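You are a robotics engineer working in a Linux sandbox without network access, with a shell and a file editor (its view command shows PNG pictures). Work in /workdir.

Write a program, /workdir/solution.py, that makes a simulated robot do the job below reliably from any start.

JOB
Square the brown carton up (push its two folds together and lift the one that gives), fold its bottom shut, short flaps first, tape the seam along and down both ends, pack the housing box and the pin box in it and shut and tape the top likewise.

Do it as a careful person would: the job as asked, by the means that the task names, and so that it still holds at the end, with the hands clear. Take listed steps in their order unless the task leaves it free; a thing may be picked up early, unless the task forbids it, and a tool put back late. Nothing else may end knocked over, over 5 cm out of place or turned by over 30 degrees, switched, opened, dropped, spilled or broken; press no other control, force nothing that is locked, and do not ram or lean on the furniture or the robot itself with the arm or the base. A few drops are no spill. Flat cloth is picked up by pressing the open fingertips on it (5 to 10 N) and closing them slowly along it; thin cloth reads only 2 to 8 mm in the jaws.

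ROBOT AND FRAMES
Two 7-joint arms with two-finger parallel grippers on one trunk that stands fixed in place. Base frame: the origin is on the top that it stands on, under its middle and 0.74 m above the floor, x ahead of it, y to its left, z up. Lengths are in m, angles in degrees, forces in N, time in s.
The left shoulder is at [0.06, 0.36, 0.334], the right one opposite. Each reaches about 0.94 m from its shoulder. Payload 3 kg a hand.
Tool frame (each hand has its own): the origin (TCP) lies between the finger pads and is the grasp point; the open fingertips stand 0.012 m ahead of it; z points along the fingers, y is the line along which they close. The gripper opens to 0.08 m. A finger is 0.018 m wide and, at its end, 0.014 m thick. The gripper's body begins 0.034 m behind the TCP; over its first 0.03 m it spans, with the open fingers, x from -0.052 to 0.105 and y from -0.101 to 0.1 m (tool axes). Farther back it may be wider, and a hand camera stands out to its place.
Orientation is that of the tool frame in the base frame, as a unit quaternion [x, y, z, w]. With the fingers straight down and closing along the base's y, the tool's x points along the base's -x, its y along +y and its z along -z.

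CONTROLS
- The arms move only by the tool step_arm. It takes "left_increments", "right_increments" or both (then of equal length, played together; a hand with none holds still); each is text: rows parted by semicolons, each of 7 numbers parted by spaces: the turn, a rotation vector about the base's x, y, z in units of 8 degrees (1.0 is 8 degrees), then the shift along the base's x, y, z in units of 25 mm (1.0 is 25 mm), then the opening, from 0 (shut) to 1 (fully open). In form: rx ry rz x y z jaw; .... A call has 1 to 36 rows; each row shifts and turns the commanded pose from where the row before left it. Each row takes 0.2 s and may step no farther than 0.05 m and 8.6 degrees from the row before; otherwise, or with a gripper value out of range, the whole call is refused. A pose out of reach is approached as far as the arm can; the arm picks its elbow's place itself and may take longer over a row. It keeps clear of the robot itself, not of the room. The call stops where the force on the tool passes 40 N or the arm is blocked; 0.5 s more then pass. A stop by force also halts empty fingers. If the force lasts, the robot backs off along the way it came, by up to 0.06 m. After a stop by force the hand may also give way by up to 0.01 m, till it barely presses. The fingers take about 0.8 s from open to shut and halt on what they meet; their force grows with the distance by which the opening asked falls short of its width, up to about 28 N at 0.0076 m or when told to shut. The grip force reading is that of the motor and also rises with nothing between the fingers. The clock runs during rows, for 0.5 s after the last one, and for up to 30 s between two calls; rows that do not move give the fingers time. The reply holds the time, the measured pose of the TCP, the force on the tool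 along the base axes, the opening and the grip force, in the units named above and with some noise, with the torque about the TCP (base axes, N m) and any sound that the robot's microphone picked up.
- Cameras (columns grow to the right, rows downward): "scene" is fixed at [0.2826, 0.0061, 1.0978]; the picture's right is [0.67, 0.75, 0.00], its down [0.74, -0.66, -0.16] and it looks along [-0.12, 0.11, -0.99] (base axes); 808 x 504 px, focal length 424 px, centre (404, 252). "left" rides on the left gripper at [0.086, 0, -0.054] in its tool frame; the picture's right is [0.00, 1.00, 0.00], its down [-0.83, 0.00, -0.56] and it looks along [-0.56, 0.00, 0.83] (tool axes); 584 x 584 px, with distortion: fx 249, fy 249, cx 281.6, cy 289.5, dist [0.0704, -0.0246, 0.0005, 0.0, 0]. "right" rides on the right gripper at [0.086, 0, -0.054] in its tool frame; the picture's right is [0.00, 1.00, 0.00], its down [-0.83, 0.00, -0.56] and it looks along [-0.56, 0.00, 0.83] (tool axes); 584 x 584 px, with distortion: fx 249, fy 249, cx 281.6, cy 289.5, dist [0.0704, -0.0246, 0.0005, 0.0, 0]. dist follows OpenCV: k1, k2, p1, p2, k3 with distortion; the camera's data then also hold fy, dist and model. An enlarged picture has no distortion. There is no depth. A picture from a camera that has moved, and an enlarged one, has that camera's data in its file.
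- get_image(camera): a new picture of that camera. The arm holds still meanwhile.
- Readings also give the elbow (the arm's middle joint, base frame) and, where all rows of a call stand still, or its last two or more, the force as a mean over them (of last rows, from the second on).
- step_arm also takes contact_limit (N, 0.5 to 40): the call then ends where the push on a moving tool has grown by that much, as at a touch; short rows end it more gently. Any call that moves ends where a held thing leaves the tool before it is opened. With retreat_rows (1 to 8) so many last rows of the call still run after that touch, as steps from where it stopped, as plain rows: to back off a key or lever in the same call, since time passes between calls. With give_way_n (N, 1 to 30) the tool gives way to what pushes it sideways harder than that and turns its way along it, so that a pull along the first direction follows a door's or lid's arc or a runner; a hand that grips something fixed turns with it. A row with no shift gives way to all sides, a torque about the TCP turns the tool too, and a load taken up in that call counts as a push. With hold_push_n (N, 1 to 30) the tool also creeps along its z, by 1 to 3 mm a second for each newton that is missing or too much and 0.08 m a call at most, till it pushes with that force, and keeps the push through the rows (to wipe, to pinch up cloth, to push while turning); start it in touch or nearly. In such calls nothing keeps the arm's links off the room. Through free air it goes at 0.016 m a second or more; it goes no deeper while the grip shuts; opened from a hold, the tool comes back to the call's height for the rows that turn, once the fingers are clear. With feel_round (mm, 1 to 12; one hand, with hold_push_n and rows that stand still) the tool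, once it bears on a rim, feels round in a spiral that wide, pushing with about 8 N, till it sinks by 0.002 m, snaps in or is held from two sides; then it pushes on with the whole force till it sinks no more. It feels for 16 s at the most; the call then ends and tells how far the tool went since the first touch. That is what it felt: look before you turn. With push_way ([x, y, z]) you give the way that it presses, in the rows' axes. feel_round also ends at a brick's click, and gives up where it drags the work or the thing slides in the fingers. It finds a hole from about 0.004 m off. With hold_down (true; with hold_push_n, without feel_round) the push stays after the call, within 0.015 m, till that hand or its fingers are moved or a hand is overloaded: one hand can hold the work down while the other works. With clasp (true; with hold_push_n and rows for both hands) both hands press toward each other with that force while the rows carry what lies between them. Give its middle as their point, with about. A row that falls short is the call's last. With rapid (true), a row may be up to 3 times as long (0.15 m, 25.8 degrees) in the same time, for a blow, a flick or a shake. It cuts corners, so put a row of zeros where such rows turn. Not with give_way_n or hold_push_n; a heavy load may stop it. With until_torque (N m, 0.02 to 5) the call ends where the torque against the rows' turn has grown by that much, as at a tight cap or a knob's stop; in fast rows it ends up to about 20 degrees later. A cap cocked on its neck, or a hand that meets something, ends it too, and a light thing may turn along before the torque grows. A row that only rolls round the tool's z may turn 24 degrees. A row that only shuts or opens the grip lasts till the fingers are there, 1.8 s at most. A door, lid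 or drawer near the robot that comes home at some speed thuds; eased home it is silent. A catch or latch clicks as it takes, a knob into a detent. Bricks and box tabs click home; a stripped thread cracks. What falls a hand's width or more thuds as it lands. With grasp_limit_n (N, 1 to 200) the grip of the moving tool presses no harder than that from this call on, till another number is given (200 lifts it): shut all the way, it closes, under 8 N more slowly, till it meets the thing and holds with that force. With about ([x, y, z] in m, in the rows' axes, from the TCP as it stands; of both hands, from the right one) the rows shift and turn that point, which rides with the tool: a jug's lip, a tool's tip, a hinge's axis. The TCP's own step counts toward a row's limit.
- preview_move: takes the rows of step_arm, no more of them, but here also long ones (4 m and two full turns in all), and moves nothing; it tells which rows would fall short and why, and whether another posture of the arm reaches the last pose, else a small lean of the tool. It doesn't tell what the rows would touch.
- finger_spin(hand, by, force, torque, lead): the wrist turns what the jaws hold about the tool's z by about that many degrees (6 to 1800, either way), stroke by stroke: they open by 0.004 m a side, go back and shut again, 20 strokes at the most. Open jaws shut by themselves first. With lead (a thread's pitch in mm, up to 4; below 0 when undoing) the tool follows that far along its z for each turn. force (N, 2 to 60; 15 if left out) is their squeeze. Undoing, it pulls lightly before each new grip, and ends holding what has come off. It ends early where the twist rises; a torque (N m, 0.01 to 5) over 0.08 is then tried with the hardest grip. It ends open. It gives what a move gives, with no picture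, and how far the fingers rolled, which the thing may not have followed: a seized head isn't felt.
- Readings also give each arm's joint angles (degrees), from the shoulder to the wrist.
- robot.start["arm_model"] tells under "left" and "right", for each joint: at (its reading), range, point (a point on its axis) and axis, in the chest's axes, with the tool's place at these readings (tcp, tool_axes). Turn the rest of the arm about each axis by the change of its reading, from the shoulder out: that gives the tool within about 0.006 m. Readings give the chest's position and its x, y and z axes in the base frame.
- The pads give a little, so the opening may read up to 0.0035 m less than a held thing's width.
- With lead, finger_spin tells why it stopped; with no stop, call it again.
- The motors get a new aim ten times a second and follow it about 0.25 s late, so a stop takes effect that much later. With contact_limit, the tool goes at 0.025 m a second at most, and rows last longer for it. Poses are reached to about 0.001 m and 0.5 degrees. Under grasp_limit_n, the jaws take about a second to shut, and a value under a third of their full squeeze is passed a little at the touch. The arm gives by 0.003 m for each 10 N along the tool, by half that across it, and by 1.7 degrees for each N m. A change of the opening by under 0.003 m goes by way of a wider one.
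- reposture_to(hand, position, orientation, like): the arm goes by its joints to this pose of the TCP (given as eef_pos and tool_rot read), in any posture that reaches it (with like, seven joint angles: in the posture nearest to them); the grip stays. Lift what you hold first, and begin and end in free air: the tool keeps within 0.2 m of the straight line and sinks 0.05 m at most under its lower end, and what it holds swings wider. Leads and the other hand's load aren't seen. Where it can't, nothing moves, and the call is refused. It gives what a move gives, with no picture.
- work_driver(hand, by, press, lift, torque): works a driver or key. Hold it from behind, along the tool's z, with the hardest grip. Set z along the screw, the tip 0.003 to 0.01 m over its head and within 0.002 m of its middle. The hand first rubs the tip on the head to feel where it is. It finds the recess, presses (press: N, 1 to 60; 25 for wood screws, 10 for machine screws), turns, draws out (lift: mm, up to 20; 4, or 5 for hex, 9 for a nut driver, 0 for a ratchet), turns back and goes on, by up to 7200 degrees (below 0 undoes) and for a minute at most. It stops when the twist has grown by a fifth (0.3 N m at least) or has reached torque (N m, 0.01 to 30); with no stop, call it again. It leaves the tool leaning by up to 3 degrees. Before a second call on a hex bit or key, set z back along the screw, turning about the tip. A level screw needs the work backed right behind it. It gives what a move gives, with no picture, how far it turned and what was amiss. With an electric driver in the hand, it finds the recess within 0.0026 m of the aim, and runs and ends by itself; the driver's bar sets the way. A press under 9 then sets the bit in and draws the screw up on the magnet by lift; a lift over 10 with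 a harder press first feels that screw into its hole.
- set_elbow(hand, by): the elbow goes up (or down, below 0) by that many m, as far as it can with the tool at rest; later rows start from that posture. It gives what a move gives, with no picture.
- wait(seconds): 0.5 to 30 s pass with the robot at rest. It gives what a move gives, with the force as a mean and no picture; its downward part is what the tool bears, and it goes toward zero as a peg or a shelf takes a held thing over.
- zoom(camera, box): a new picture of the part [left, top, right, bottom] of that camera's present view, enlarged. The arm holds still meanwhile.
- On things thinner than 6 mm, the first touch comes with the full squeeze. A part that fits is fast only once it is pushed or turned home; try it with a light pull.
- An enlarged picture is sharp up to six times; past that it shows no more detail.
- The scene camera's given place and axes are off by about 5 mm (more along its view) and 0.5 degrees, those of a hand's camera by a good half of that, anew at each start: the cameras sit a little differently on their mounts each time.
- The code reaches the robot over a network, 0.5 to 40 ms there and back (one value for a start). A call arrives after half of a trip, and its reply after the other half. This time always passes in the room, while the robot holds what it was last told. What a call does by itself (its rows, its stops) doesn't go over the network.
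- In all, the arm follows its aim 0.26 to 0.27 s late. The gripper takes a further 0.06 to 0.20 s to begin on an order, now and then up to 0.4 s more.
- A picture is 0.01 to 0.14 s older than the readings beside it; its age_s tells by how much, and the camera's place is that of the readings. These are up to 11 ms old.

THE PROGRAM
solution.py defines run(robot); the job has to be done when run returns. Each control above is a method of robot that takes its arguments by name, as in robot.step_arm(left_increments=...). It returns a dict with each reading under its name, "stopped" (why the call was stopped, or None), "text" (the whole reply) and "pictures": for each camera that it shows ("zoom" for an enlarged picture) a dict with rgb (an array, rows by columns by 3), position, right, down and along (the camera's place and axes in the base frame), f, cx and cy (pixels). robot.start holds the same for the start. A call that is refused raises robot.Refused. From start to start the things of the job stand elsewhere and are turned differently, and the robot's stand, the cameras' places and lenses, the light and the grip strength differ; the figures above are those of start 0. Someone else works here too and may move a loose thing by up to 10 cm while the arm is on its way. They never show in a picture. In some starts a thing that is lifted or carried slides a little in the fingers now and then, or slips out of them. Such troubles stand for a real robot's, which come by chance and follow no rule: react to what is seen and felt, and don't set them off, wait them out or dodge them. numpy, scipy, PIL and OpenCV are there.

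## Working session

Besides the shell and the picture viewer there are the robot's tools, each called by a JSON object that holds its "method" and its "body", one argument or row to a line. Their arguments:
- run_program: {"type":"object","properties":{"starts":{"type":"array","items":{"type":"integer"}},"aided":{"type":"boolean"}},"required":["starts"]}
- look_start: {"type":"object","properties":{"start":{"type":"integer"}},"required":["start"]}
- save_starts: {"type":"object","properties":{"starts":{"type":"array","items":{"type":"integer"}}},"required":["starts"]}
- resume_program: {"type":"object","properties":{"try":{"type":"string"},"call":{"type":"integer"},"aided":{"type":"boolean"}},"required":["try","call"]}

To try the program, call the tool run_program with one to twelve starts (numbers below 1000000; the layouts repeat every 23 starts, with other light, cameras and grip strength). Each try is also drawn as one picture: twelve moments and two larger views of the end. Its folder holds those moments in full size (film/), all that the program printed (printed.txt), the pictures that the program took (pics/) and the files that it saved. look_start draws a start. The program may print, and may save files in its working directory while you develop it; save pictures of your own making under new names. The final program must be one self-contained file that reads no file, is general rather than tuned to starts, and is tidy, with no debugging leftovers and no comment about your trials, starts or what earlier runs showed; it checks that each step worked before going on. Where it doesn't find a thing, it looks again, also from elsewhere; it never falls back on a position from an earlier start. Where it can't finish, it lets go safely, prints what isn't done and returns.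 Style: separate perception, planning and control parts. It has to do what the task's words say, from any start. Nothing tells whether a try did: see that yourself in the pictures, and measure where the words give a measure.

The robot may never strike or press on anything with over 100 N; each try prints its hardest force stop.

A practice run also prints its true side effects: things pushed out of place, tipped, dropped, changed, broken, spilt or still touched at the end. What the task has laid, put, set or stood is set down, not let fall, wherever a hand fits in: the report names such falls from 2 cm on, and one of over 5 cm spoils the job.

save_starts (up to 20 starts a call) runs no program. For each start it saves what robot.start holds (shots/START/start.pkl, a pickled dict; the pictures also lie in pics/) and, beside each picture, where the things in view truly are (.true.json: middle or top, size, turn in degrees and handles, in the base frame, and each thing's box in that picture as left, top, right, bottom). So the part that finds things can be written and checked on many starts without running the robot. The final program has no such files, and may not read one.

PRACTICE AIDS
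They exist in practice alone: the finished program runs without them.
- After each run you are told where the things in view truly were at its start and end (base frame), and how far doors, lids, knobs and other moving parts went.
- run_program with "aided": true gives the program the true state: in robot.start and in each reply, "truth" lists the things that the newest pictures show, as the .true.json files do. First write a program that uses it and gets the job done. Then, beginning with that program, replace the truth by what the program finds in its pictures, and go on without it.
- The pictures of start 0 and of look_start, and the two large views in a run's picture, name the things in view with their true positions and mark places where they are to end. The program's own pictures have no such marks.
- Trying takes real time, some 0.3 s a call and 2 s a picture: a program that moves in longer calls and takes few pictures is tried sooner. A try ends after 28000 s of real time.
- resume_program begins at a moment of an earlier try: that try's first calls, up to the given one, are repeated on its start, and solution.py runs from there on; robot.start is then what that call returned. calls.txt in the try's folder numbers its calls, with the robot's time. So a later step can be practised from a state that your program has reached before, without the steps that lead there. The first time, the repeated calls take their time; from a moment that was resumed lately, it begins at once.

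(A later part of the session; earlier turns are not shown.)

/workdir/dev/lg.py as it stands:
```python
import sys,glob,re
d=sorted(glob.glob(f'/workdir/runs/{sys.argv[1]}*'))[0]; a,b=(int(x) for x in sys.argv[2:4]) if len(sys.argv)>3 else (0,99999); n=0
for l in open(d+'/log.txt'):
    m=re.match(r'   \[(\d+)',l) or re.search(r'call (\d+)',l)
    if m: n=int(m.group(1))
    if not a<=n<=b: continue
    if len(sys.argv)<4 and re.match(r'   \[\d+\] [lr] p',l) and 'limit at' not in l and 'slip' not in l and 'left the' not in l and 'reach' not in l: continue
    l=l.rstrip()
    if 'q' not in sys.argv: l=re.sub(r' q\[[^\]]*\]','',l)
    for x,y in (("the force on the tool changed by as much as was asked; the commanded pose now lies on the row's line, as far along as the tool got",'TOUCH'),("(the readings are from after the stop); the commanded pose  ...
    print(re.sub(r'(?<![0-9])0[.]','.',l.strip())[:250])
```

```bash
cd /workdir; python3 dev/lg.py 100_start62 30 175 | cut -c1-190 | head -90
```

```text
[32] l p[.2538,-.0427,.3003] F[.2,-.3,-.5] o.0798 M[-.2,-.1,.2]
[34] l p[.2536,-.0429,.3003] F[-.3,-.1,.3] o.0798 M[-.3,-.1,.3]
== 1 set the boxes aside call 35 t 60
[36] l p[.2536,-.0429,.3003] F[.1,-.2,1.2] o.076 M[-.3,-.0,-.1]
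[36] plan left .44 [-2,10,75,144,-17,35,-179]
[38|pic9] find_box [.068,-.168,74.209] a.83 v.97 |
[38|pic9] find_box [.068,-.168,74.209] a.83 v.97 |
[38|pic9] find_box [.075,-.168,78.057] a.46 v.96 |
[38|pic9] find_box [.095,-.172,73.828] a.45 v.95 |
[38|pic9] find_box [.183,-.11,93.681] a.93 v1.00 |
[38] plan left .44 [-2,11,75,143,-19,36,-178]
[39] l p[.1799,-.0865,.0792] F[-.2,.1,-.1] o.076
[40] l p[.1818,-.0884,.0239] F[-.3,-.7,-.2] o.076 {lim: 6}
[41] l p[.1817,-.0886,.0239] F[-.2,-.3,-.2] o.0525 T-.02 M[.0,.1,.3] g24
[42] l p[.2276,-.2669,.0394] F[-.1,-.2,-1.5] o.0525 T.03 g25
[43] l p[.2276,-.2672,.0239] F[.0,.5,.8] o.0525 T-.02 g24 {lim: 2.5} stopped in row 10 (left hand): TOUCH
[44] l p[.2277,-.2672,.0239] F[.3,.3,-.7] o.0638 M[.0,-.0,.1]
[45] l p[.2264,-.2678,.0987] F[-.7,-.1,.1] o.0638
[50|pic10] find_box [.0,.0,.0] a.00 v.00 |
[50|pic10] find_box [.0,.0,.0] a.00 v.00 |
[50|pic10] find_box [.0,.0,.0] a.00 v.00 |
[50|pic10] find_box [.0,.0,.0] a.00 v.00 |
[50|pic10] find_box [.076,-.167,73.553] a.63 v1.00 |
[50|pic10] find_box [.076,-.167,73.553] a.63 v1.00 |
[50|pic10] find_box [.081,-.168,73.16] a.44 v1.00 |
[50|pic10] find_box [.085,-.14,73.408] a.64 v1.00 |
[50] plan left NONE best -9.00
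[52|pic11] find_box [.218,-.306,90.23] a.74 v.38 |
[52|pic11] find_box [.218,-.306,90.23] a.74 v.38 |
[52|pic11] find_box [.252,-.256,.119] a.97 v.25 |
[52|pic11] find_box [.192,-.16,180.616] a.18 v.33 |
[52|pic11] find_box [.087,-.144,71.101] a.53 v1.00 |
[52|pic11] find_box [.075,-.167,73.265] a.93 v1.00 |
[52] plan left NONE best -9.00
[54|pic12] find_box [.0,.0,.0] a.00 v.00 |
[54|pic12] find_box [.0,.0,.0] a.00 v.00 |
[54|pic12] find_box [.0,.0,.0] a.00 v.00 |
[54|pic12] find_box [.0,.0,.0] a.00 v.00 |
[54|pic12] find_box [.076,-.167,73.622] a.61 v1.00 |
[54|pic12] find_box [.076,-.167,73.622] a.61 v1.00 |
[54|pic12] find_box [.082,-.168,72.946] a.51 v1.00 |
[54|pic12] find_box [.088,-.14,73.377] a.67 v1.00 |
[54] plan left NONE best -9.00
[56|pic13] find_box [.253,-.271,179.603] a1.00 v.26 |
[56|pic13] find_box [.253,-.271,179.603] a1.00 v.26 |
[56|pic13] find_box [.252,-.256,179.38] a1.00 v.24 |
[56|pic13] find_box [.192,-.159,181.481] a.17 v.32 |
[56|pic13] find_box [.086,-.144,68.779] a.50 v1.00 |
[56|pic13] find_box [.075,-.167,73.351] a.91 v1.00 |
[56] plan left NONE best -9.00
[58|pic14] find_box [.0,.0,.0] a.00 v.00 |
[58|pic14] find_box [.0,.0,.0] a.00 v.00 |
[58|pic14] find_box [.0,.0,.0] a.00 v.00 |
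[58|pic14] find_box [.0,.0,.0] a.00 v.00 |
[58|pic14] find_box [.076,-.167,73.566] a.67 v1.00 |
[58|pic14] find_box [.076,-.167,73.566] a.67 v1.00 |
[58|pic14] find_box [.082,-.168,72.985] a.50 v1.00 |
[58|pic14] find_box [.088,-.14,73.401] a.67 v1.00 |
[58] plan left NONE best -9.00
While trying to set the boxes aside: the pin box is out of reach.
[59] l p[.0832,-.1662,.1277] F[-1.1,-.7,-.3] o.0757 M[.1,-.2,-.2]
[60] l p[.0827,-.1664,.3073] F[.0,.3,-.6] o.0757
[61] r p[.4118,-.36,.7899] F[.2,1.0,.7] o.0801 M[-.0,-.1,.1]
[67|pic15] find_box [.253,-.269,179.965] a.81 v.27 |
[67|pic15] find_box [.253,-.269,179.965] a.81 v.27 |
[67|pic15] find_box [.22,-.217,70.71] a.17 v.36 |
[67|pic15] find_box [.179,-.14,204.345] a.29 v.41 |
[67|pic15] find_box [.088,-.145,72.434] a.50 v1.00 |
[67|pic15] find_box [.075,-.167,73.39] a.93 v1.00 |
[67] plan left NONE best -9.00
[69|pic16] find_box [.0,.0,.0] a.00 v.00 |
[69|pic16] find_box [.0,.0,.0] a.00 v.00 |
[69|pic16] find_box [.0,.0,.0] a.00 v.00 |
[69|pic16] find_box [.0,.0,.0] a.00 v.00 |
[69|pic16] find_box [.076,-.167,73.629] a.62 v1.00 |
[69|pic16] find_box [.076,-.167,73.629] a.62 v1.00 |
[69|pic16] find_box [.082,-.168,72.869] a.50 v1.00 |
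[69|pic16] find_box [.088,-.14,73.41] a.67 v1.00 |
[69] plan left NONE best -9.00
[71|pic17] find_box [.252,-.269,179.614] a.81 v.27 |
[71|pic17] find_box [.252,-.269,179.614] a.81 v.27 |
[71|pic17] find_box [.188,-.234,207.1] a.26 v.45 |
[71|pic17] find_box [.18,-.139,206.953] a.30 v.40 |
[71|pic17] find_box [.088,-.144,72.438] a.50 v1.00 |
[71|pic17] find_box [.075,-.167,73.215] a.93 v1.00 |
[71] plan left NONE best -9.00
[73|pic18] find_box [.0,.0,.0] a.00 v.00 |
[73|pic18] find_box [.0,.0,.0] a.00 v.00 |
[73|pic18] find_box [.0,.0,.0] a.00 v.00 |
[73|pic18] find_box [.0,.0,.0] a.00 v.00 |Exception ignored on flushing sys.stdout:
BrokenPipeError: [Errno 32] Broken pipe
```

```bash
cd /workdir; grep -n "While" runs/100_start118/log.txt | cut -c1-80; python3 dev/lg.py 100_start118 0 9999 | sed 's/np.float64//' | grep -B14 -A12 "^While" | cut -c1-250
```

```text
209:While trying to tape the bottom: stopped in row 4 (right hand): the force on
[287] plan right .22 [69,-9,-100,165,153,-3,-189]
[288] l p[.1844,-.0702,.2032] F[.1,1.6,11.4] rp
[289] l p[.1846,-.0702,.2033] F[-.6,1.4,9.5] rp
[290] l p[.1842,-.0702,.2033] F[-.6,.8,9.6] rp
[290] REFUSED right [30,-24,-88,130,124,2,-149] [69,-9,-100,165,153,-3,-189] jm:8.825 dex:.023 base:.029 self:.015 tape gun:.012 base:.045@9/10 s25-1 self:.015@9/10 s16-1 other:.115@0/10 s0-20
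[291] l p[.1844,-.0702,.2032] F[-.5,3.5,14.7] o.042 r p[.3532,-.6904,.1645] F[.9,-.3,1.1] o.0702
[292] l p[.1843,-.0702,.2032] F[-.1,-.4,11.0] rp
[292] REFUSED right [54,-8,-90,158,132,3,-160] [69,-9,-100,165,153,-3,-189] jm:8.825 dex:.023 base:.029 self:.015 tape gun:.012 base:.045@9/10 s25-1 self:.015@9/10 s16-1 other:.137@0/10 s0-20
[293] l p[.1844,-.0702,.2033] F[-.8,.1,9.6] o.042 r p[.276,-.5171,.0819] F[.2,.6,-1.0] o.0702
[294] l p[.1842,-.0702,.2032] F[.7,1.1,10.5] rp
[294] REFUSED right [56,-6,-83,167,137,1,-166] [69,-9,-100,165,153,-3,-189] jm:7.400 dex:.020 base:.029 self:.015 tape gun:.012 base:.045@9/10 s25-1 self:.015@9/10 s16-1 other:.139@0/10 s0-20
[295] l p[.1845,-.0703,.2033] F[-.9,1.3,9.5] o.042 r p[.256,-.4925,.0752] F[-.3,.8,.1] o.0702  right hand out of reach,approached as far as the arm can: row 3 (row 3: the arm would meet the robot's body; short by .005 m and 1.0 degrees)
[296] l p[.1845,-.0703,.2033] F[-.6,.9,9.5] o.042 M[-.6,1.2,9.8] r p[.256,-.4925,.0752] F[.0,.2,.5] o.0603 M[.1,.0,.2]
[297] r p[.2563,-.4902,.0624] F[.8,.4,21.3] o.0602 {lim: 6} stopped in row 4 (right hand): FORCE 44 N
While trying to tape the bottom: stopped in row 4 (right hand): FORCE 44 N .
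[298] l p[.1841,-.0708,.2066] F[-.8,.2,4.9] o.0598 M[.2,.5,5.5] r p[.2567,-.49,.0637] F[3.9,1.7,11.7] o.0602 M[3.7,.5,12.1]
[299] l p[.1839,-.0708,.3166] F[.1,.1,.2] o.06 r p[.2567,-.49,.0637] F[3.9,1.3,10.9] o.0603
[300] r p[.2574,-.4901,.0628] F[-1.0,-1.0,12.6] o.0722 M[-1.0,-.5,11.7]
[301] r p[.2536,-.4899,.0747] F[.8,-.3,-.1] o.0722  right hand out of reach,approached as far as the arm can: row 2 (row 2: the arm would meet the robot's body; short by .009 m and .0 degrees)
[308|pic28] fit_carton [.19,-.049,-3.926,.758,94.776,94.927,53.295,54.605] a.93 v1.00 |
[311] l p[.1855,-.0691,.2958] F[.2,-.2,.6] o.0797 M[-.0,-.2,.2]
[312] l p[.1872,-.0687,.2742] F[.6,-.1,.2] o.0797
[313] l p[.1874,-.0685,.2573] F[.4,.7,-.1] o.0732 {lim: 30}
[314] l p[.1872,-.0688,.252] F[-.1,-.6,.6] o.065 {lim: 30}
[315] l p[.1873,-.0689,.2474] F[1.2,.0,1.1] o.0568 {lim: 30}
[316] l p[.1863,-.0696,.2429] F[.1,.1,1.9] o.0502 {lim: 30}
[317] l p[.1871,-.0691,.2378] F[-.1,-.7,3.0] o.0442 {lim: 30}
```

View /workdir/runs/100_start62/film.png

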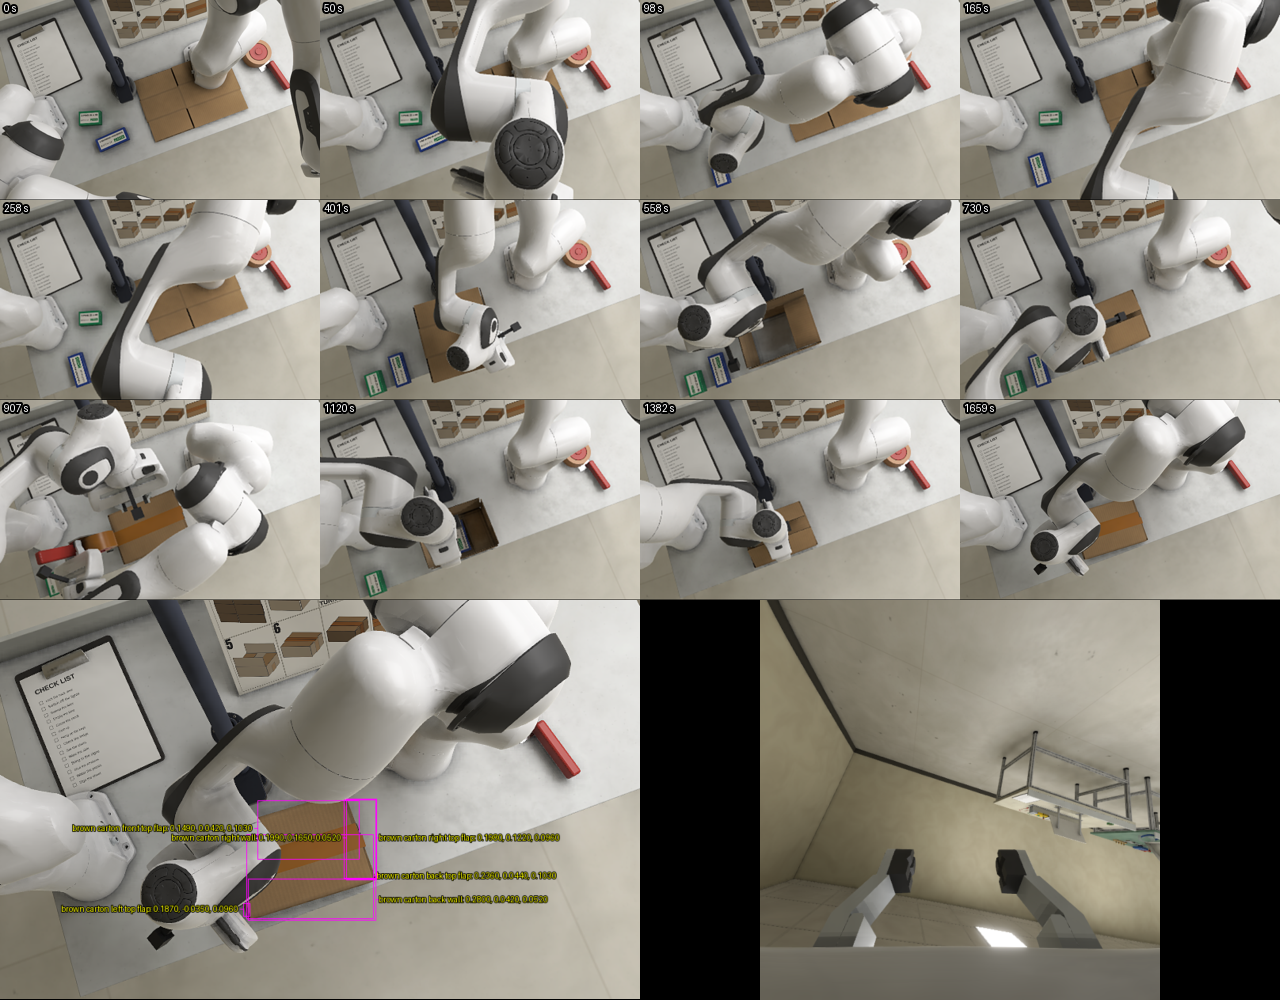

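```bash
cd /workdir; ls; wc -l src/*.py
```

```text
dev
pics
runs
shots
solution.py
src
src_ctx10
src_ctx11
src_ctx13
src_ctx14
src_ctx15
src_ctx8
src_ctx9
start0
view
  252 src/a_base.py
   95 src/b_shapes.py
  305 src/c_see.py
  173 src/d_plan.py
  237 src/e_ways.py
  154 src/f_control.py
  176 src/g_bench.py
  595 src/h_job.py
 1987 total
```

```bash
cd /workdir; cat src/g_bench.py
```

```text
# ======================================================================================
# The job: keeping track of the things
# ======================================================================================

GUN_EXTENT = cuboid((-0.154, -0.063, 0), (0.154, 0.063, 2 * GUN_HALF_THICKNESS))
FLAT_EXTENT = cuboid((-OPEN_END, -(LENGTH + WIDTH) / 2, 0), (OPEN_END, (LENGTH + WIDTH) / 2, 3 * BOARD))


class Bench:
    """Knows where the things are, and looks for them."""

    def __init__(self, rig):
        self.rig, self.room = rig, rig.room
        self.frames = {}                 # of the boxes, the gun and the flat carton
        self.sizes = dict(BOX_SIZE)      # as each box lies
        self.side = None                 # of the fold that gives; the tape gun lies there too
        self.tube, self.opening = None, 0.0
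        self.carton = None

    def put(self, name, frame):
        extent = {GUN: GUN_EXTENT, CARTON: FLAT_EXTENT}[name] if name not in self.sizes else box_shape(self.sizes[name])[0]
        self.frames[name] = frame
        self.room.blocks[name] = [Block.around(frame, extent)]

    def put_tube(self, frame, opening):
        self.tube, self.opening = frame, opening
        self.room.blocks[CARTON] = [Block.around(frame, tube_shape(opening, self.side)[0])]

    def put_carton(self, carton):
        self.carton = carton
        self.room.blocks[CARTON] = [Block.around(*board) for board in carton.boards()]

    def view_from(self, arm, tools):
        self.rig.begin(arm, [[tool] for tool in tools])
        return self.rig.view(arm)

    def view_over(self, arm, place, height):
        sides = [turn(Z, yaw) @ X for yaw in range(0, 360, 45)]
        return self.view_from(arm, [hand_down(vec(*place[:2], height) + 0.02 * side, side) for side in sides])

    def overviews(self, arm):
        """A view ahead, and one over the arm's own side of the table."""
        return [self.view_from(arm, [hand_down((0.32, arm * 0.13, 0.52), -X)]),
                self.view_from(arm, [hand_down((0.27, arm * 0.36, 0.48), X)])]

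    # ---- what lies on the table

    def pick_out(self, name, views, floor=0.0):
        """Notes where a thing is if one of the views shows it well, and tells whether one does."""
        def best(find, *details):
            return max((find(view, *details) for view in views), key=lambda m: m.agreement * m.visible)

        if name in self.sizes:
            lies = [self.sizes[name]] + [BOX_SIZE[name][order] for order in ([0, 1, 2], [0, 2, 1], [1, 2, 0])]
            match = first_good(best(find_box, BOX_COLOUR[name], size, floor) for size in lies)
        else:
            match = best(find_gun if name == GUN else find_flat_carton)
        if not match.good(0.6):
            return False
        if name in self.sizes:
            self.sizes[name] = match.size
        self.put(name, raised(flat_pose(*match.values), floor))
        return True

    def search(self, name):
        """Looks for a thing from place after place."""
        self.rig.rest(LEFT, RIGHT)
        if self.pick_out(name, [self.rig.view()]):
            return
        for arm in ARM_NAME:
            for place in ((0.2, 0), (0.25, arm * 0.3), (0.2, arm * 0.6), (0, arm * 0.6), (0.45, arm * 0.3)):
                if self.pick_out(name, [self.view_over(arm, place, 0.47)]):
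                    return
            self.rig.rest(arm)
        raise Trouble(f"the {name} is nowhere to be seen")

    def survey(self):
        views = [view for arm in ARM_NAME for view in self.overviews(arm)]
        if leaflet := find_leaflet(views[::2]):
            frame, first, last = leaflet
            self.room.blocks["leaflet"] = [Block.around(frame, cuboid((-0.008, first, 0), (0.05, last, LEAFLET_HEIGHT)))]
        for name in (*BOX_SIZE, GUN, CARTON):
            if not self.pick_out(name, views):
                self.search(name)
        self.side = LEFT if sum(giving_side(view, self.frames[CARTON]) for view in views) > 0 else RIGHT

    def true_camera(self, arm):
        """Looks at a box with the hand turned one way and the opposite way. The box lies half way between."""
        name = min(BOX_SIZE, key=lambda name: np.linalg.norm(self.frames[name][:2, 3] - (0.25, 0)))
        self.rig.rest(-arm)
        for _ in range(3):
            box, seen = self.frames[name][:3, 3], []
            places = [box + part * (vec(0.3, 0, 0) - box) for part in (0.3, 0.6)]
            ways = [[hand_down(place + Z * 0.3, turn(Z, yaw + by) @ (place - box)) for by in (-90, 0, 90)][::order]
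                    for place in places for yaw in (0, 180) for order in (1, -1)]
            for part in np.array_split(self.rig.begin(arm, ways), [1]):
                self.rig.go({arm: part}, swing=8, rest=3)
                view = self.rig.view(arm)
                if not self.pick_out(name, [view]):
                    self.search(name)
                    break
                seen.append(self.frames[name][:3, 3])
            if len(seen) == 2 and np.linalg.norm(seen[1] - seen[0]) < 0.035:
                self.rig.corrections[arm] = camera_correction(view, seen[1], np.mean(seen, 0))
                return
        raise Trouble(f"the {name} is not seen twice in one place")

    def look_at(self, arm, name):
        if not self.pick_out(name, [self.view_over(arm, self.frames[name][:2, 3] + (0.03, 0), 0.36)]):
            self.search(name)
        return self.frames[name]

    def approach(self, arm, name, ways_for, touch):
        """Brings a hand over a thing, looks at it from there, and returns the way for where it is.

        There is no way (None) if it is not where it was thought to be.
        """
        self.rig.begin(arm, ways_for(self.frames[name]), touch)
        view = self.rig.view(arm)
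        for neighbour in set(BOX_SIZE) - {name}:
            if self.frames[neighbour][2, 3] < BOARD / 2:
                self.pick_out(neighbour, [view])
        if not self.pick_out(name, [view], self.frames[name][2, 3]):
            self.search(name)
            return None
        here = self.rig.tool(arm)
        return self.rig.onward(arm, [way for way in ways_for(self.frames[name]) if steps_between(here, way[0], 0.025, 12) == 1], touch)

    # ---- the carton

    def find_tube(self):
        """Looks at the carton on its long wall, and tells how far it is open."""
        arm, middle = -self.side, carry_points(self.tube, tube_shape(self.opening, self.side)[0].mean(0))
        for height in (0.39, 0.5):
            tools = [hand_down((x, middle[1] + y, height), X) for x in (0.33, 0.37) for y in (0, arm * 0.04)]
            match = fit_tube(self.view_from(arm, tools), self.tube, self.side, self.opening)
            if match.good():
                self.put_tube(flat_pose(*match.values[:3]), match.values[3])
                return self.opening
        raise Trouble("the carton is not to be seen")

    def find_carton(self, doubts=(), arm=None):
        """Looks at the standing carton from above, and returns the view."""
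        arm = arm or -self.side
        self.rig.rest(-arm)
        for above in (0.17, 0.28):
            view = self.view_over(arm, (self.carton.x, self.carton.y), self.carton.middle + OPEN_END + above)
            carton, match = fit_carton(view, self.carton, doubts)
            if match.good():
                self.put_carton(carton)
                return view
        raise Trouble("the carton is not to be seen")

    def packed(self, name, floor):
        """Whether a box lies in the carton's middle, clear of where the short flaps swing."""
        view, carton = self.find_carton(), self.carton
        match = find_box(view, BOX_COLOUR[name], self.sizes[name], floor)
        frame = raised(flat_pose(*match.values), floor)
        corners = carry_points(np.linalg.inv(carton.frame) @ frame, box_shape(self.sizes[name])[0])
        reach = np.abs(corners).max(0)
        if match.good(0.5, 0.4) and reach[0] < WIDTH / 2 + 0.015 and reach[1] < LENGTH / 2:
            self.put(name, frame)
            return reach[1] < LENGTH / 2 - FLAP + 0.008
        return False

    def taped(self):
        """Whether tape lies along the whole seam and down both ends."""
        if not seam_taped(self.find_carton(), self.carton):
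            return False
        for end in (self.side, -self.side):
            self.rig.rest(end)
            tools = [self.carton.frame @ hand_down((x, end * 0.15, self.carton.top + 0.08), turn(Z, yaw) @ Y * end)
                     for x in (0, 0.04) for yaw in (0, 25, -25)]
            if not end_taped(self.view_from(-end, tools), self.carton, end):
                return False
        return True
```

```bash
cd /workdir; cat src/h_job.py | sed -n 1,330p
```

```text
# ======================================================================================
# The job: its steps
# ======================================================================================

WORK_X = 0.2                             # the carton is worked on here, between the arms and clear of the post
ASIDE = {"housing box": (0.25, 0.268), "pin box": (0.265, 0.367)}      # on the side away from the gun
TAPING_PLACES = ((0.2, 0.05, 2), (0.19, 0.05, -2.5), (0.18, 0.024, -2.2))     # x, y toward the gun's side, and yaw
OVERBEND = 136                           # the walls keep square once they have been this far
PINCH = 0.011                            # the jaws' aim as they crease a short flap
HOLD = 11                                # N with which the free hand holds the carton for the tape
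TEAR = 0.17                              # tape that is drawn out this far parts


class Job:
    """Each step begins from what the bench knows, so it can be taken up again after a trouble."""

    def __init__(self, robot):
        self.rig = Rig(robot)
        self.room, self.bench = self.rig.room, Bench(self.rig)
        self.gun_home = None             # where the gun belongs, while it is away from there
        self.stack = {}                  # the heights of the boxes in the carton

    @property
    def side(self):
        return self.bench.side

    @property
    def carton(self):
        return self.bench.carton

    def steps(self):
        return [("look the table over", self.survey),
                ("set the boxes aside", self.park_boxes),
                ("square the carton up", self.square_up),
                ("stand it bottom up", self.stand_up),
                ("fold the bottom's short flaps", self.fold_short_flaps),
                ("fold the bottom's long flaps", self.fold_long_flaps),
                ("tape the bottom", self.tape),
                ("turn the carton upright", self.turn_upright),
                ("pack the boxes", self.pack_boxes),
                ("fold the top's short flaps", self.fold_short_flaps),
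                ("fold the top's long flaps", self.fold_long_flaps),
                ("tape the top", self.tape)]

    def do(self):
        steps = self.steps()
        while steps and self.attempt(*steps[0]):
            del steps[0]
        with suppress(Trouble):
            self.rig.rest(LEFT, RIGHT)
        print("Not done: " + "; ".join(name for name, _ in steps) + "." if steps else "The carton is packed and taped.")

    def attempt(self, name, step):
        for _ in range(8):
            try:
                step()
                return True
            except Trouble as trouble:
                print(f"While trying to {name}: {trouble}.")
                self.let_go()
        return False

    def let_go(self):
        """Opens the hands a little and lifts them clear. The tape gun is put back first."""
        rig = self.rig
        if self.holds_gun():
            with suppress(Trouble):
                self.break_off()
        free = [-self.side] if self.holds_gun() else list(ARM_NAME)
        for arm in free:
            self.room.loads[arm] = NO_LOAD
            with suppress(Trouble):
                if rig.opening(arm) > 0.004:
                    rig.set_jaws({arm: min(max(rig.opening(arm) + 0.012, 0.06), JAW_SPAN)})
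                if rig.tool(arm)[2, 3] < 0.3:
                    rig.shift(arm, Z * min(0.32 - rig.tool(arm)[2, 3], 0.18), stride=0.01, exact=False)
        for arm in free:
            with suppress(Trouble):
                rig.rest(arm)

    def survey(self):
        self.rig.go({arm: [raised(self.rig.tool(arm), max(0.48 - self.rig.tool(arm)[2, 3], 0))] for arm in ARM_NAME},
                    stride=0.04, exact=False)
        self.rig.rest(LEFT, RIGHT)
        self.bench.survey()
        for arm in (-self.side, self.side):
            if arm not in self.rig.corrections:
                self.bench.true_camera(arm)

    def drag(self, arm, way, force=6, reach=0.02):
        """Follows a drag way with the fingertips pressed on the thing."""
        rig = self.rig
        if rig.go({arm: [way[0], raised(way[1], 0.012)]}, stride=0.01, contact_limit=10) or not rig.feel(arm, -Z * reach):
            raise Trouble("the fingertips did not find what they were to drag")
        rig.bear(arm, -Z, force)
        rig.bear(arm, -Z, force, way[1:-1], rest=1, stride=0.01, swing=2.5)
        rig.shift(arm, way[-1][:3, 3] - way[-2][:3, 3])

    # ---- the boxes

    def aside(self, name):
        return mirrored(flat_pose(*ASIDE[name], 0), -self.side)

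    def astray(self, name):
        return np.linalg.norm(difference(self.bench.frames[name], self.aside(name))[0])

    def park_boxes(self):
        for name in sorted(BOX_SIZE, key=lambda name: -self.bench.frames[name][0, 3]):
            if self.astray(name) > 0.01:
                self.carry_box(name, self.aside(name), 0.045)

    def pack_boxes(self):
        bench = self.bench
        for name in sorted(set(BOX_SIZE) - set(self.stack), key=lambda name: bench.sizes[name][2]):
            floor = BOARD + sum(self.stack.values())
            for _ in range(3):
                if bench.packed(name, floor):
                    break
                self.rig.rest(-self.side)
                self.carry_box(name, raised(self.carton.frame, floor), self.carton.middle + OPEN_END + 0.015, narrow=True)
            else:
                raise Trouble(f"the {name} does not lie in the carton's middle")
            self.stack[name] = bench.sizes[name][2]

    def reach_box(self, name, goal, height, narrow):
        """Brings the hand over a box and returns the way to carry it. Where the hand has no room, room is made first."""
        bench, arm, touch = self.bench, self.side, (name, "table") + (CARTON, *self.stack) * narrow

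        def grip_ways(frame):
            return box_ways(frame, bench.sizes[name], goal, height, narrow)

        for _ in range(5):
            if best_score(self.room, arm, grip_ways(bench.frames[name]), touch) > 0.08:
                self.rig.set_jaws({arm: JAW_SPAN - 0.004})
                if way := bench.approach(arm, name, grip_ways, touch):
                    return way
            elif narrow:
                box = max(set(BOX_SIZE) - set(self.stack), key=self.astray)
                self.slide_box(box, self.aside(box))
            else:
                self.slide_box(name, flat_pose(WORK_X, np.clip(bench.frames[name][1, 3], -0.15, 0.15), 0))
        raise Trouble(f"the {name} is out of reach")

    def slide_box(self, name, place):
        bench, arm = self.bench, self.side
        presses = [press_pose(0, 0, bench.sizes[name][2], yaw, 35, turn(Z, arm * toward) @ X)
                   for yaw in (0, 180, 180 - arm * 90) for toward in (0, 45)]

        def drag_ways(frame):
            return [drag_way(press, [flat_pose(*frame[:2, 3], 0), place]) for press in presses]

        if way := bench.approach(arm, name, drag_ways, (name, "table")):
            self.rig.set_jaws({arm: 0})
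            self.drag(arm, way)
            bench.put(name, moved(bench.frames[name], way[-2][:3, 3] - way[1][:3, 3]))

    def carry_box(self, name, goal, height, narrow=False):
        rig, arm = self.rig, self.side
        above, pick, lifted, over, put, away = self.reach_box(name, goal, height, narrow)
        width = self.bench.sizes[name][1]
        rig.go({arm: [above, raised(pick, 0.055)]})
        if rig.go({arm: [pick]}, stride=0.005, contact_limit=6):
            raise Trouble(f"a finger met something beside the {name}")
        rig.set_jaws({arm: 0}, rest=6)
        if abs(rig.opening(arm) + 0.002 - width) > 0.005:
            raise Trouble(f"the fingers missed the {name}")
        try:
            self.set_down(arm, [lifted, over, raised(put, HOVER)])
        except Blocked:
            self.set_down(arm, [raised(rig.tool(arm), lifted[2, 3] - rig.tool(arm)[2, 3]), lifted, raised(pick, HOVER)])
            raise
        rig.set_jaws({arm: width + 0.01})
        self.bench.put(name, goal)
        rig.go({arm: [raised(put, 0.03), away]}, stride=0.012)

    def set_down(self, arm, way):
        """Takes what the hand holds along a way, and lowers it at the end till it stands."""
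        self.rig.go({arm: way}, stride=0.015)
        if not self.rig.feel(arm, -Z * (HOVER + 0.012)):
            raise Blocked("a held thing found no ground")

    # ---- squaring up

    def square_up(self):
        if self.bench.tube is None or self.bench.find_tube() < 25:
            self.draw_flat_carton()
        if self.bench.opening < 78:
            self.raise_walls(self.bench.opening)
            self.rig.rest(self.side)
            self.bench.find_tube()
        if abs(self.bench.opening - 90) > 12:
            raise Trouble("the carton does not stay square")

    def draw_flat_carton(self):
        side, arm, bench = self.side, -self.side, self.bench
        goal, to_tube = flat_pose(WORK_X + 0.005, side * (WIDTH / 2 - 0.055), 0), pose(-Y * side * WIDTH / 2)
        self.rig.rest(side)
        frame = bench.look_at(arm, CARTON) if bench.tube is None else bench.tube @ np.linalg.inv(to_tube)
        for tries in range(5):
            if steps_between(frame, goal, 0.008 + 0.002 * tries, 2 + tries / 2) == 1:
                return bench.put_tube(frame @ to_tube, 2)
            if steps_between(frame, goal, 0.045, 35) == 1:
                self.align_flat_carton([frame, goal])
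            else:
                frames = [frame, flat_pose(WORK_X, 0.6 * frame[1, 3] + 0.4 * goal[1, 3], 0), goal]
                presses = [press_pose(x, -side * y, 3 * BOARD, yaw)
                           for x in (0, 0.05) for y in (0.05, 0.11) for yaw in range(0, 360, 90)]
                way = self.rig.begin(arm, [drag_way(press, frames) for press in presses], (CARTON, "table"))
                self.rig.set_jaws({arm: JAW_SPAN})
                self.drag(arm, way)
            bench.put(CARTON, goal)
            frame = bench.look_at(arm, CARTON)
        raise Trouble("the flat carton does not come to the middle")

    def align_flat_carton(self, frames):
        """One hand can draw the flat carton along, but it takes two to turn it."""
        rig = self.rig
        ways = rig.begin_both({arm: align_ways(arm, self.side, frames) for arm in ARM_NAME}, (CARTON, "table"))
        rig.set_jaws(dict.fromkeys(ARM_NAME, 0))
        rig.go({arm: [raised(way[1], 0.012)] for arm, way in ways.items()}, stride=0.01, contact_limit=10)
        if not all(rig.feel(arm, -Z * 0.024, force=5) for arm in ARM_NAME):
            raise Trouble("the fingertips did not find the flat carton")
        rig.play({arm: [raised(way[1], 0.002), *way[1:]] for arm, way in ways.items()}, stride=0.006)
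        rig.rest(self.side)

    def raise_walls(self, first):
        """Pushes the two folds together and lifts the one that gives, from an opening to past square."""
        rig, side = self.rig, self.side
        tube = moved(self.bench.tube, -side * slid(first))

        def ways(*stations):
            return {arm: [tube @ mirrored(hand(*station), side) for station in stations]
                    for arm, hand in ((-side, stop_pose), (side, lift_pose))}

        openings = [first] + [opening for opening in (5, 10, 20, *range(30, 70, 5), 70, 80, 93) if opening > first]
        plan = ways((first, -0.015), *((opening, 0) for opening in openings))
        plan[side] += ways((110, 0), (OVERBEND, 0))[side]
        rig.begin_both({arm: [[raised(way[0], 0.05), *way]] for arm, way in plan.items()}, (CARTON, "table"))
        rig.set_jaws({-side: 0.06, side: 0})
        if rig.go({arm: way[:1] for arm, way in plan.items()}, stride=0.005, contact_limit=8):
            raise Trouble("a hand came down on the carton")
        squeeze, needed = 0.002, 21 if first < 25 else 2
        rig.go(ways((first, squeeze)), stride=0.004, rest=3)
        while (force := side * rig.force(side)[1]) < needed:
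            if squeeze > 0.016:
                raise Trouble("the hands found no carton between them")
            step = np.clip((needed + 3 - force) / 5000, 0.0005, 0.003)
            rig.play(ways((first, squeeze), (first, squeeze + step)), rest=3)
            squeeze += step
        eased = np.diff(np.interp(openings, (5, 10, 20, 30, 40, 50), (0, 0.0005, 0.002, 0.004, 0.004, 0.002)))
        for start, end, ease in zip(openings, openings[1:], eased):
            step = np.clip((8 - force) / 2500, -0.002, 0.002) * (start >= 30) - ease
            rig.play(ways((start, squeeze), (end, squeeze + step)), stride=0.005, rest=3)
            squeeze, force = squeeze + step, side * rig.force(side)[1]
            if end == 30 and force > 25:
                raise Trouble("the fold does not give")
        self.bench.put_tube(moved(tube, side * slid(90)), 90)
        rig.bear(side, rig.tool(side)[:3, 2], 20, rest=14, hold_down=True)      # till the hand's body lies on the upper wall
        if rig.tool(side)[2, 3] < WIDTH - 0.02:
            raise Trouble("the fold slipped off the fingertips")
        rig.go({-side: [moved(rig.tool(-side), -side * Y * 0.01), moved(rig.tool(-side), -side * Y * 0.035 + Z * 0.02)]}, stride=0.005)
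        rig.rest(-side)
        arc = ways(*((opening, 0) for opening in np.linspace(93, OVERBEND, 7)))[side]
        rig.bear(side, -Z, 20, arc[:3], rest=1, stride=0.005)
        rig.bear(side, -Z, 12, arc[2:], rest=45, stride=0.005)
        rig.play({side: [arc[-1], *(raised(tool, 0.008) for tool in arc[::-1]), raised(arc[0], 0.05)]}, stride=0.004)

    # ---- turning it over

    def clasp(self, stations):
        """Takes the carton between the fingertips through stations (centre, roll, lean, lean_to)."""
        rig = self.rig

        def off(arm, station):
            return raised(clasp_pose(arm, *station, gap=0.016), 0.012)

        ways = {arm: [clasp_pose(arm, *station) for station in stations] for arm in ARM_NAME}
        rig.set_jaws(dict.fromkeys(ARM_NAME, 0))
        rig.begin_both({arm: [[off(arm, stations[0]), *way, off(arm, stations[-1])]] for arm, way in ways.items()}, (CARTON,))
        rig.go({arm: [clasp_pose(arm, *stations[0], gap=gap) for gap in (0.008, 0.002)] for arm in ARM_NAME}, stride=0.004)
        rig.go({arm: [] for arm in ARM_NAME}, rest=10, clasp=True, hold_push_n=10)
        span = [left[1, 3] - right[1, 3] for left, right in ((rig.tool(LEFT), rig.tool(RIGHT)), (ways[LEFT][0], ways[RIGHT][0]))]
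        if abs(span[0] - span[1]) > 0.012:
            raise Trouble("the hands found no carton between them")
        rig.play(ways, stride=0.01, clasp=True, hold_push_n=10)
        rig.go({arm: [moved(rig.tool(arm), arm * Y * 0.008), moved(rig.tool(arm), arm * Y * 0.018 + Z * 0.012)]
                for arm in ARM_NAME}, stride=0.004)

    def stand_up(self):
        if not self.carton:
            start, air, end = raised(self.bench.tube, WIDTH / 2 + BOARD), pose((0.235, 0, 0.19)), pose((WORK_X, 0, OPEN_END))
            roll = 97 * self.side
            try:
                self.clasp([(start, 0, 26, 8), (raised(start, 0.03), 0, 26, 8)]
                           + [(air, part, 26, 8) for part in np.linspace(0, roll, 11)]
                           + [(raised(end, 0.02), roll, 26, 8), (end, roll, 26, 8)])
            except Trouble:
                self.let_go()
                self.bench.find_tube()
                raise
            self.bench.put_carton(Carton(WORK_X, 0, 0, OPEN_END))
        self.bench.find_carton()

    def shift_carton(self, goal, slack=1):
        """Slides the standing carton to a place, with light fingertips on its long flaps. These give, so the hand turns too far."""
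        rig, arm = self.rig, -self.side
        for tries in range(6):
            carton, near = self.carton, slack + tries / 3
            if steps_between(carton.frame, goal, 0.004 * near, 1.5 * near) == 1:
                return
            above = 0.045 * cos(carton.bends["+x"]) / sin(carton.bends["+x"])
            presses = [press_pose(0, 0, carton.top + above, yaw) for yaw in (0, 180)]
            frames = [carton.frame, goal @ flat_pose(0, 0, np.clip(2 * (yaw_of(goal) - carton.yaw), -5 - tries, 5 + tries)), goal]
            way = rig.begin(arm, [drag_way(press, frames) for press in presses], (CARTON,))
            rig.set_jaws({arm: JAW_SPAN})
            self.drag(arm, way, force=5, reach=0.02 + above)
            self.bench.put_carton(replace(carton, x=goal[0, 3], y=goal[1, 3], yaw=yaw_of(goal)))
            self.bench.find_carton()
        raise Trouble("the carton does not come to its place")

    def turn_upright(self):
        below = 0.019
        if self.carton.middle > UPRIGHT_MIDDLE:
            self.bench.find_carton()
            self.shift_carton(flat_pose(WORK_X, 0, 0))
            start, air = raised(self.carton.frame, self.carton.middle - below), pose((0.235, 0, 0.18))
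            end = pose((WORK_X, 0, SHUT_END + 0.0015 + below))
            self.clasp([(start, 176, 27, 9), (raised(start, 0.025), 176, 27, 9)]
                       + [(air, roll, 27, 9) for roll in np.linspace(176, -18, 21)]
                       + [(raised(end, 0.03), -18, 27, 20), (end, -18, 27, 20)])
```

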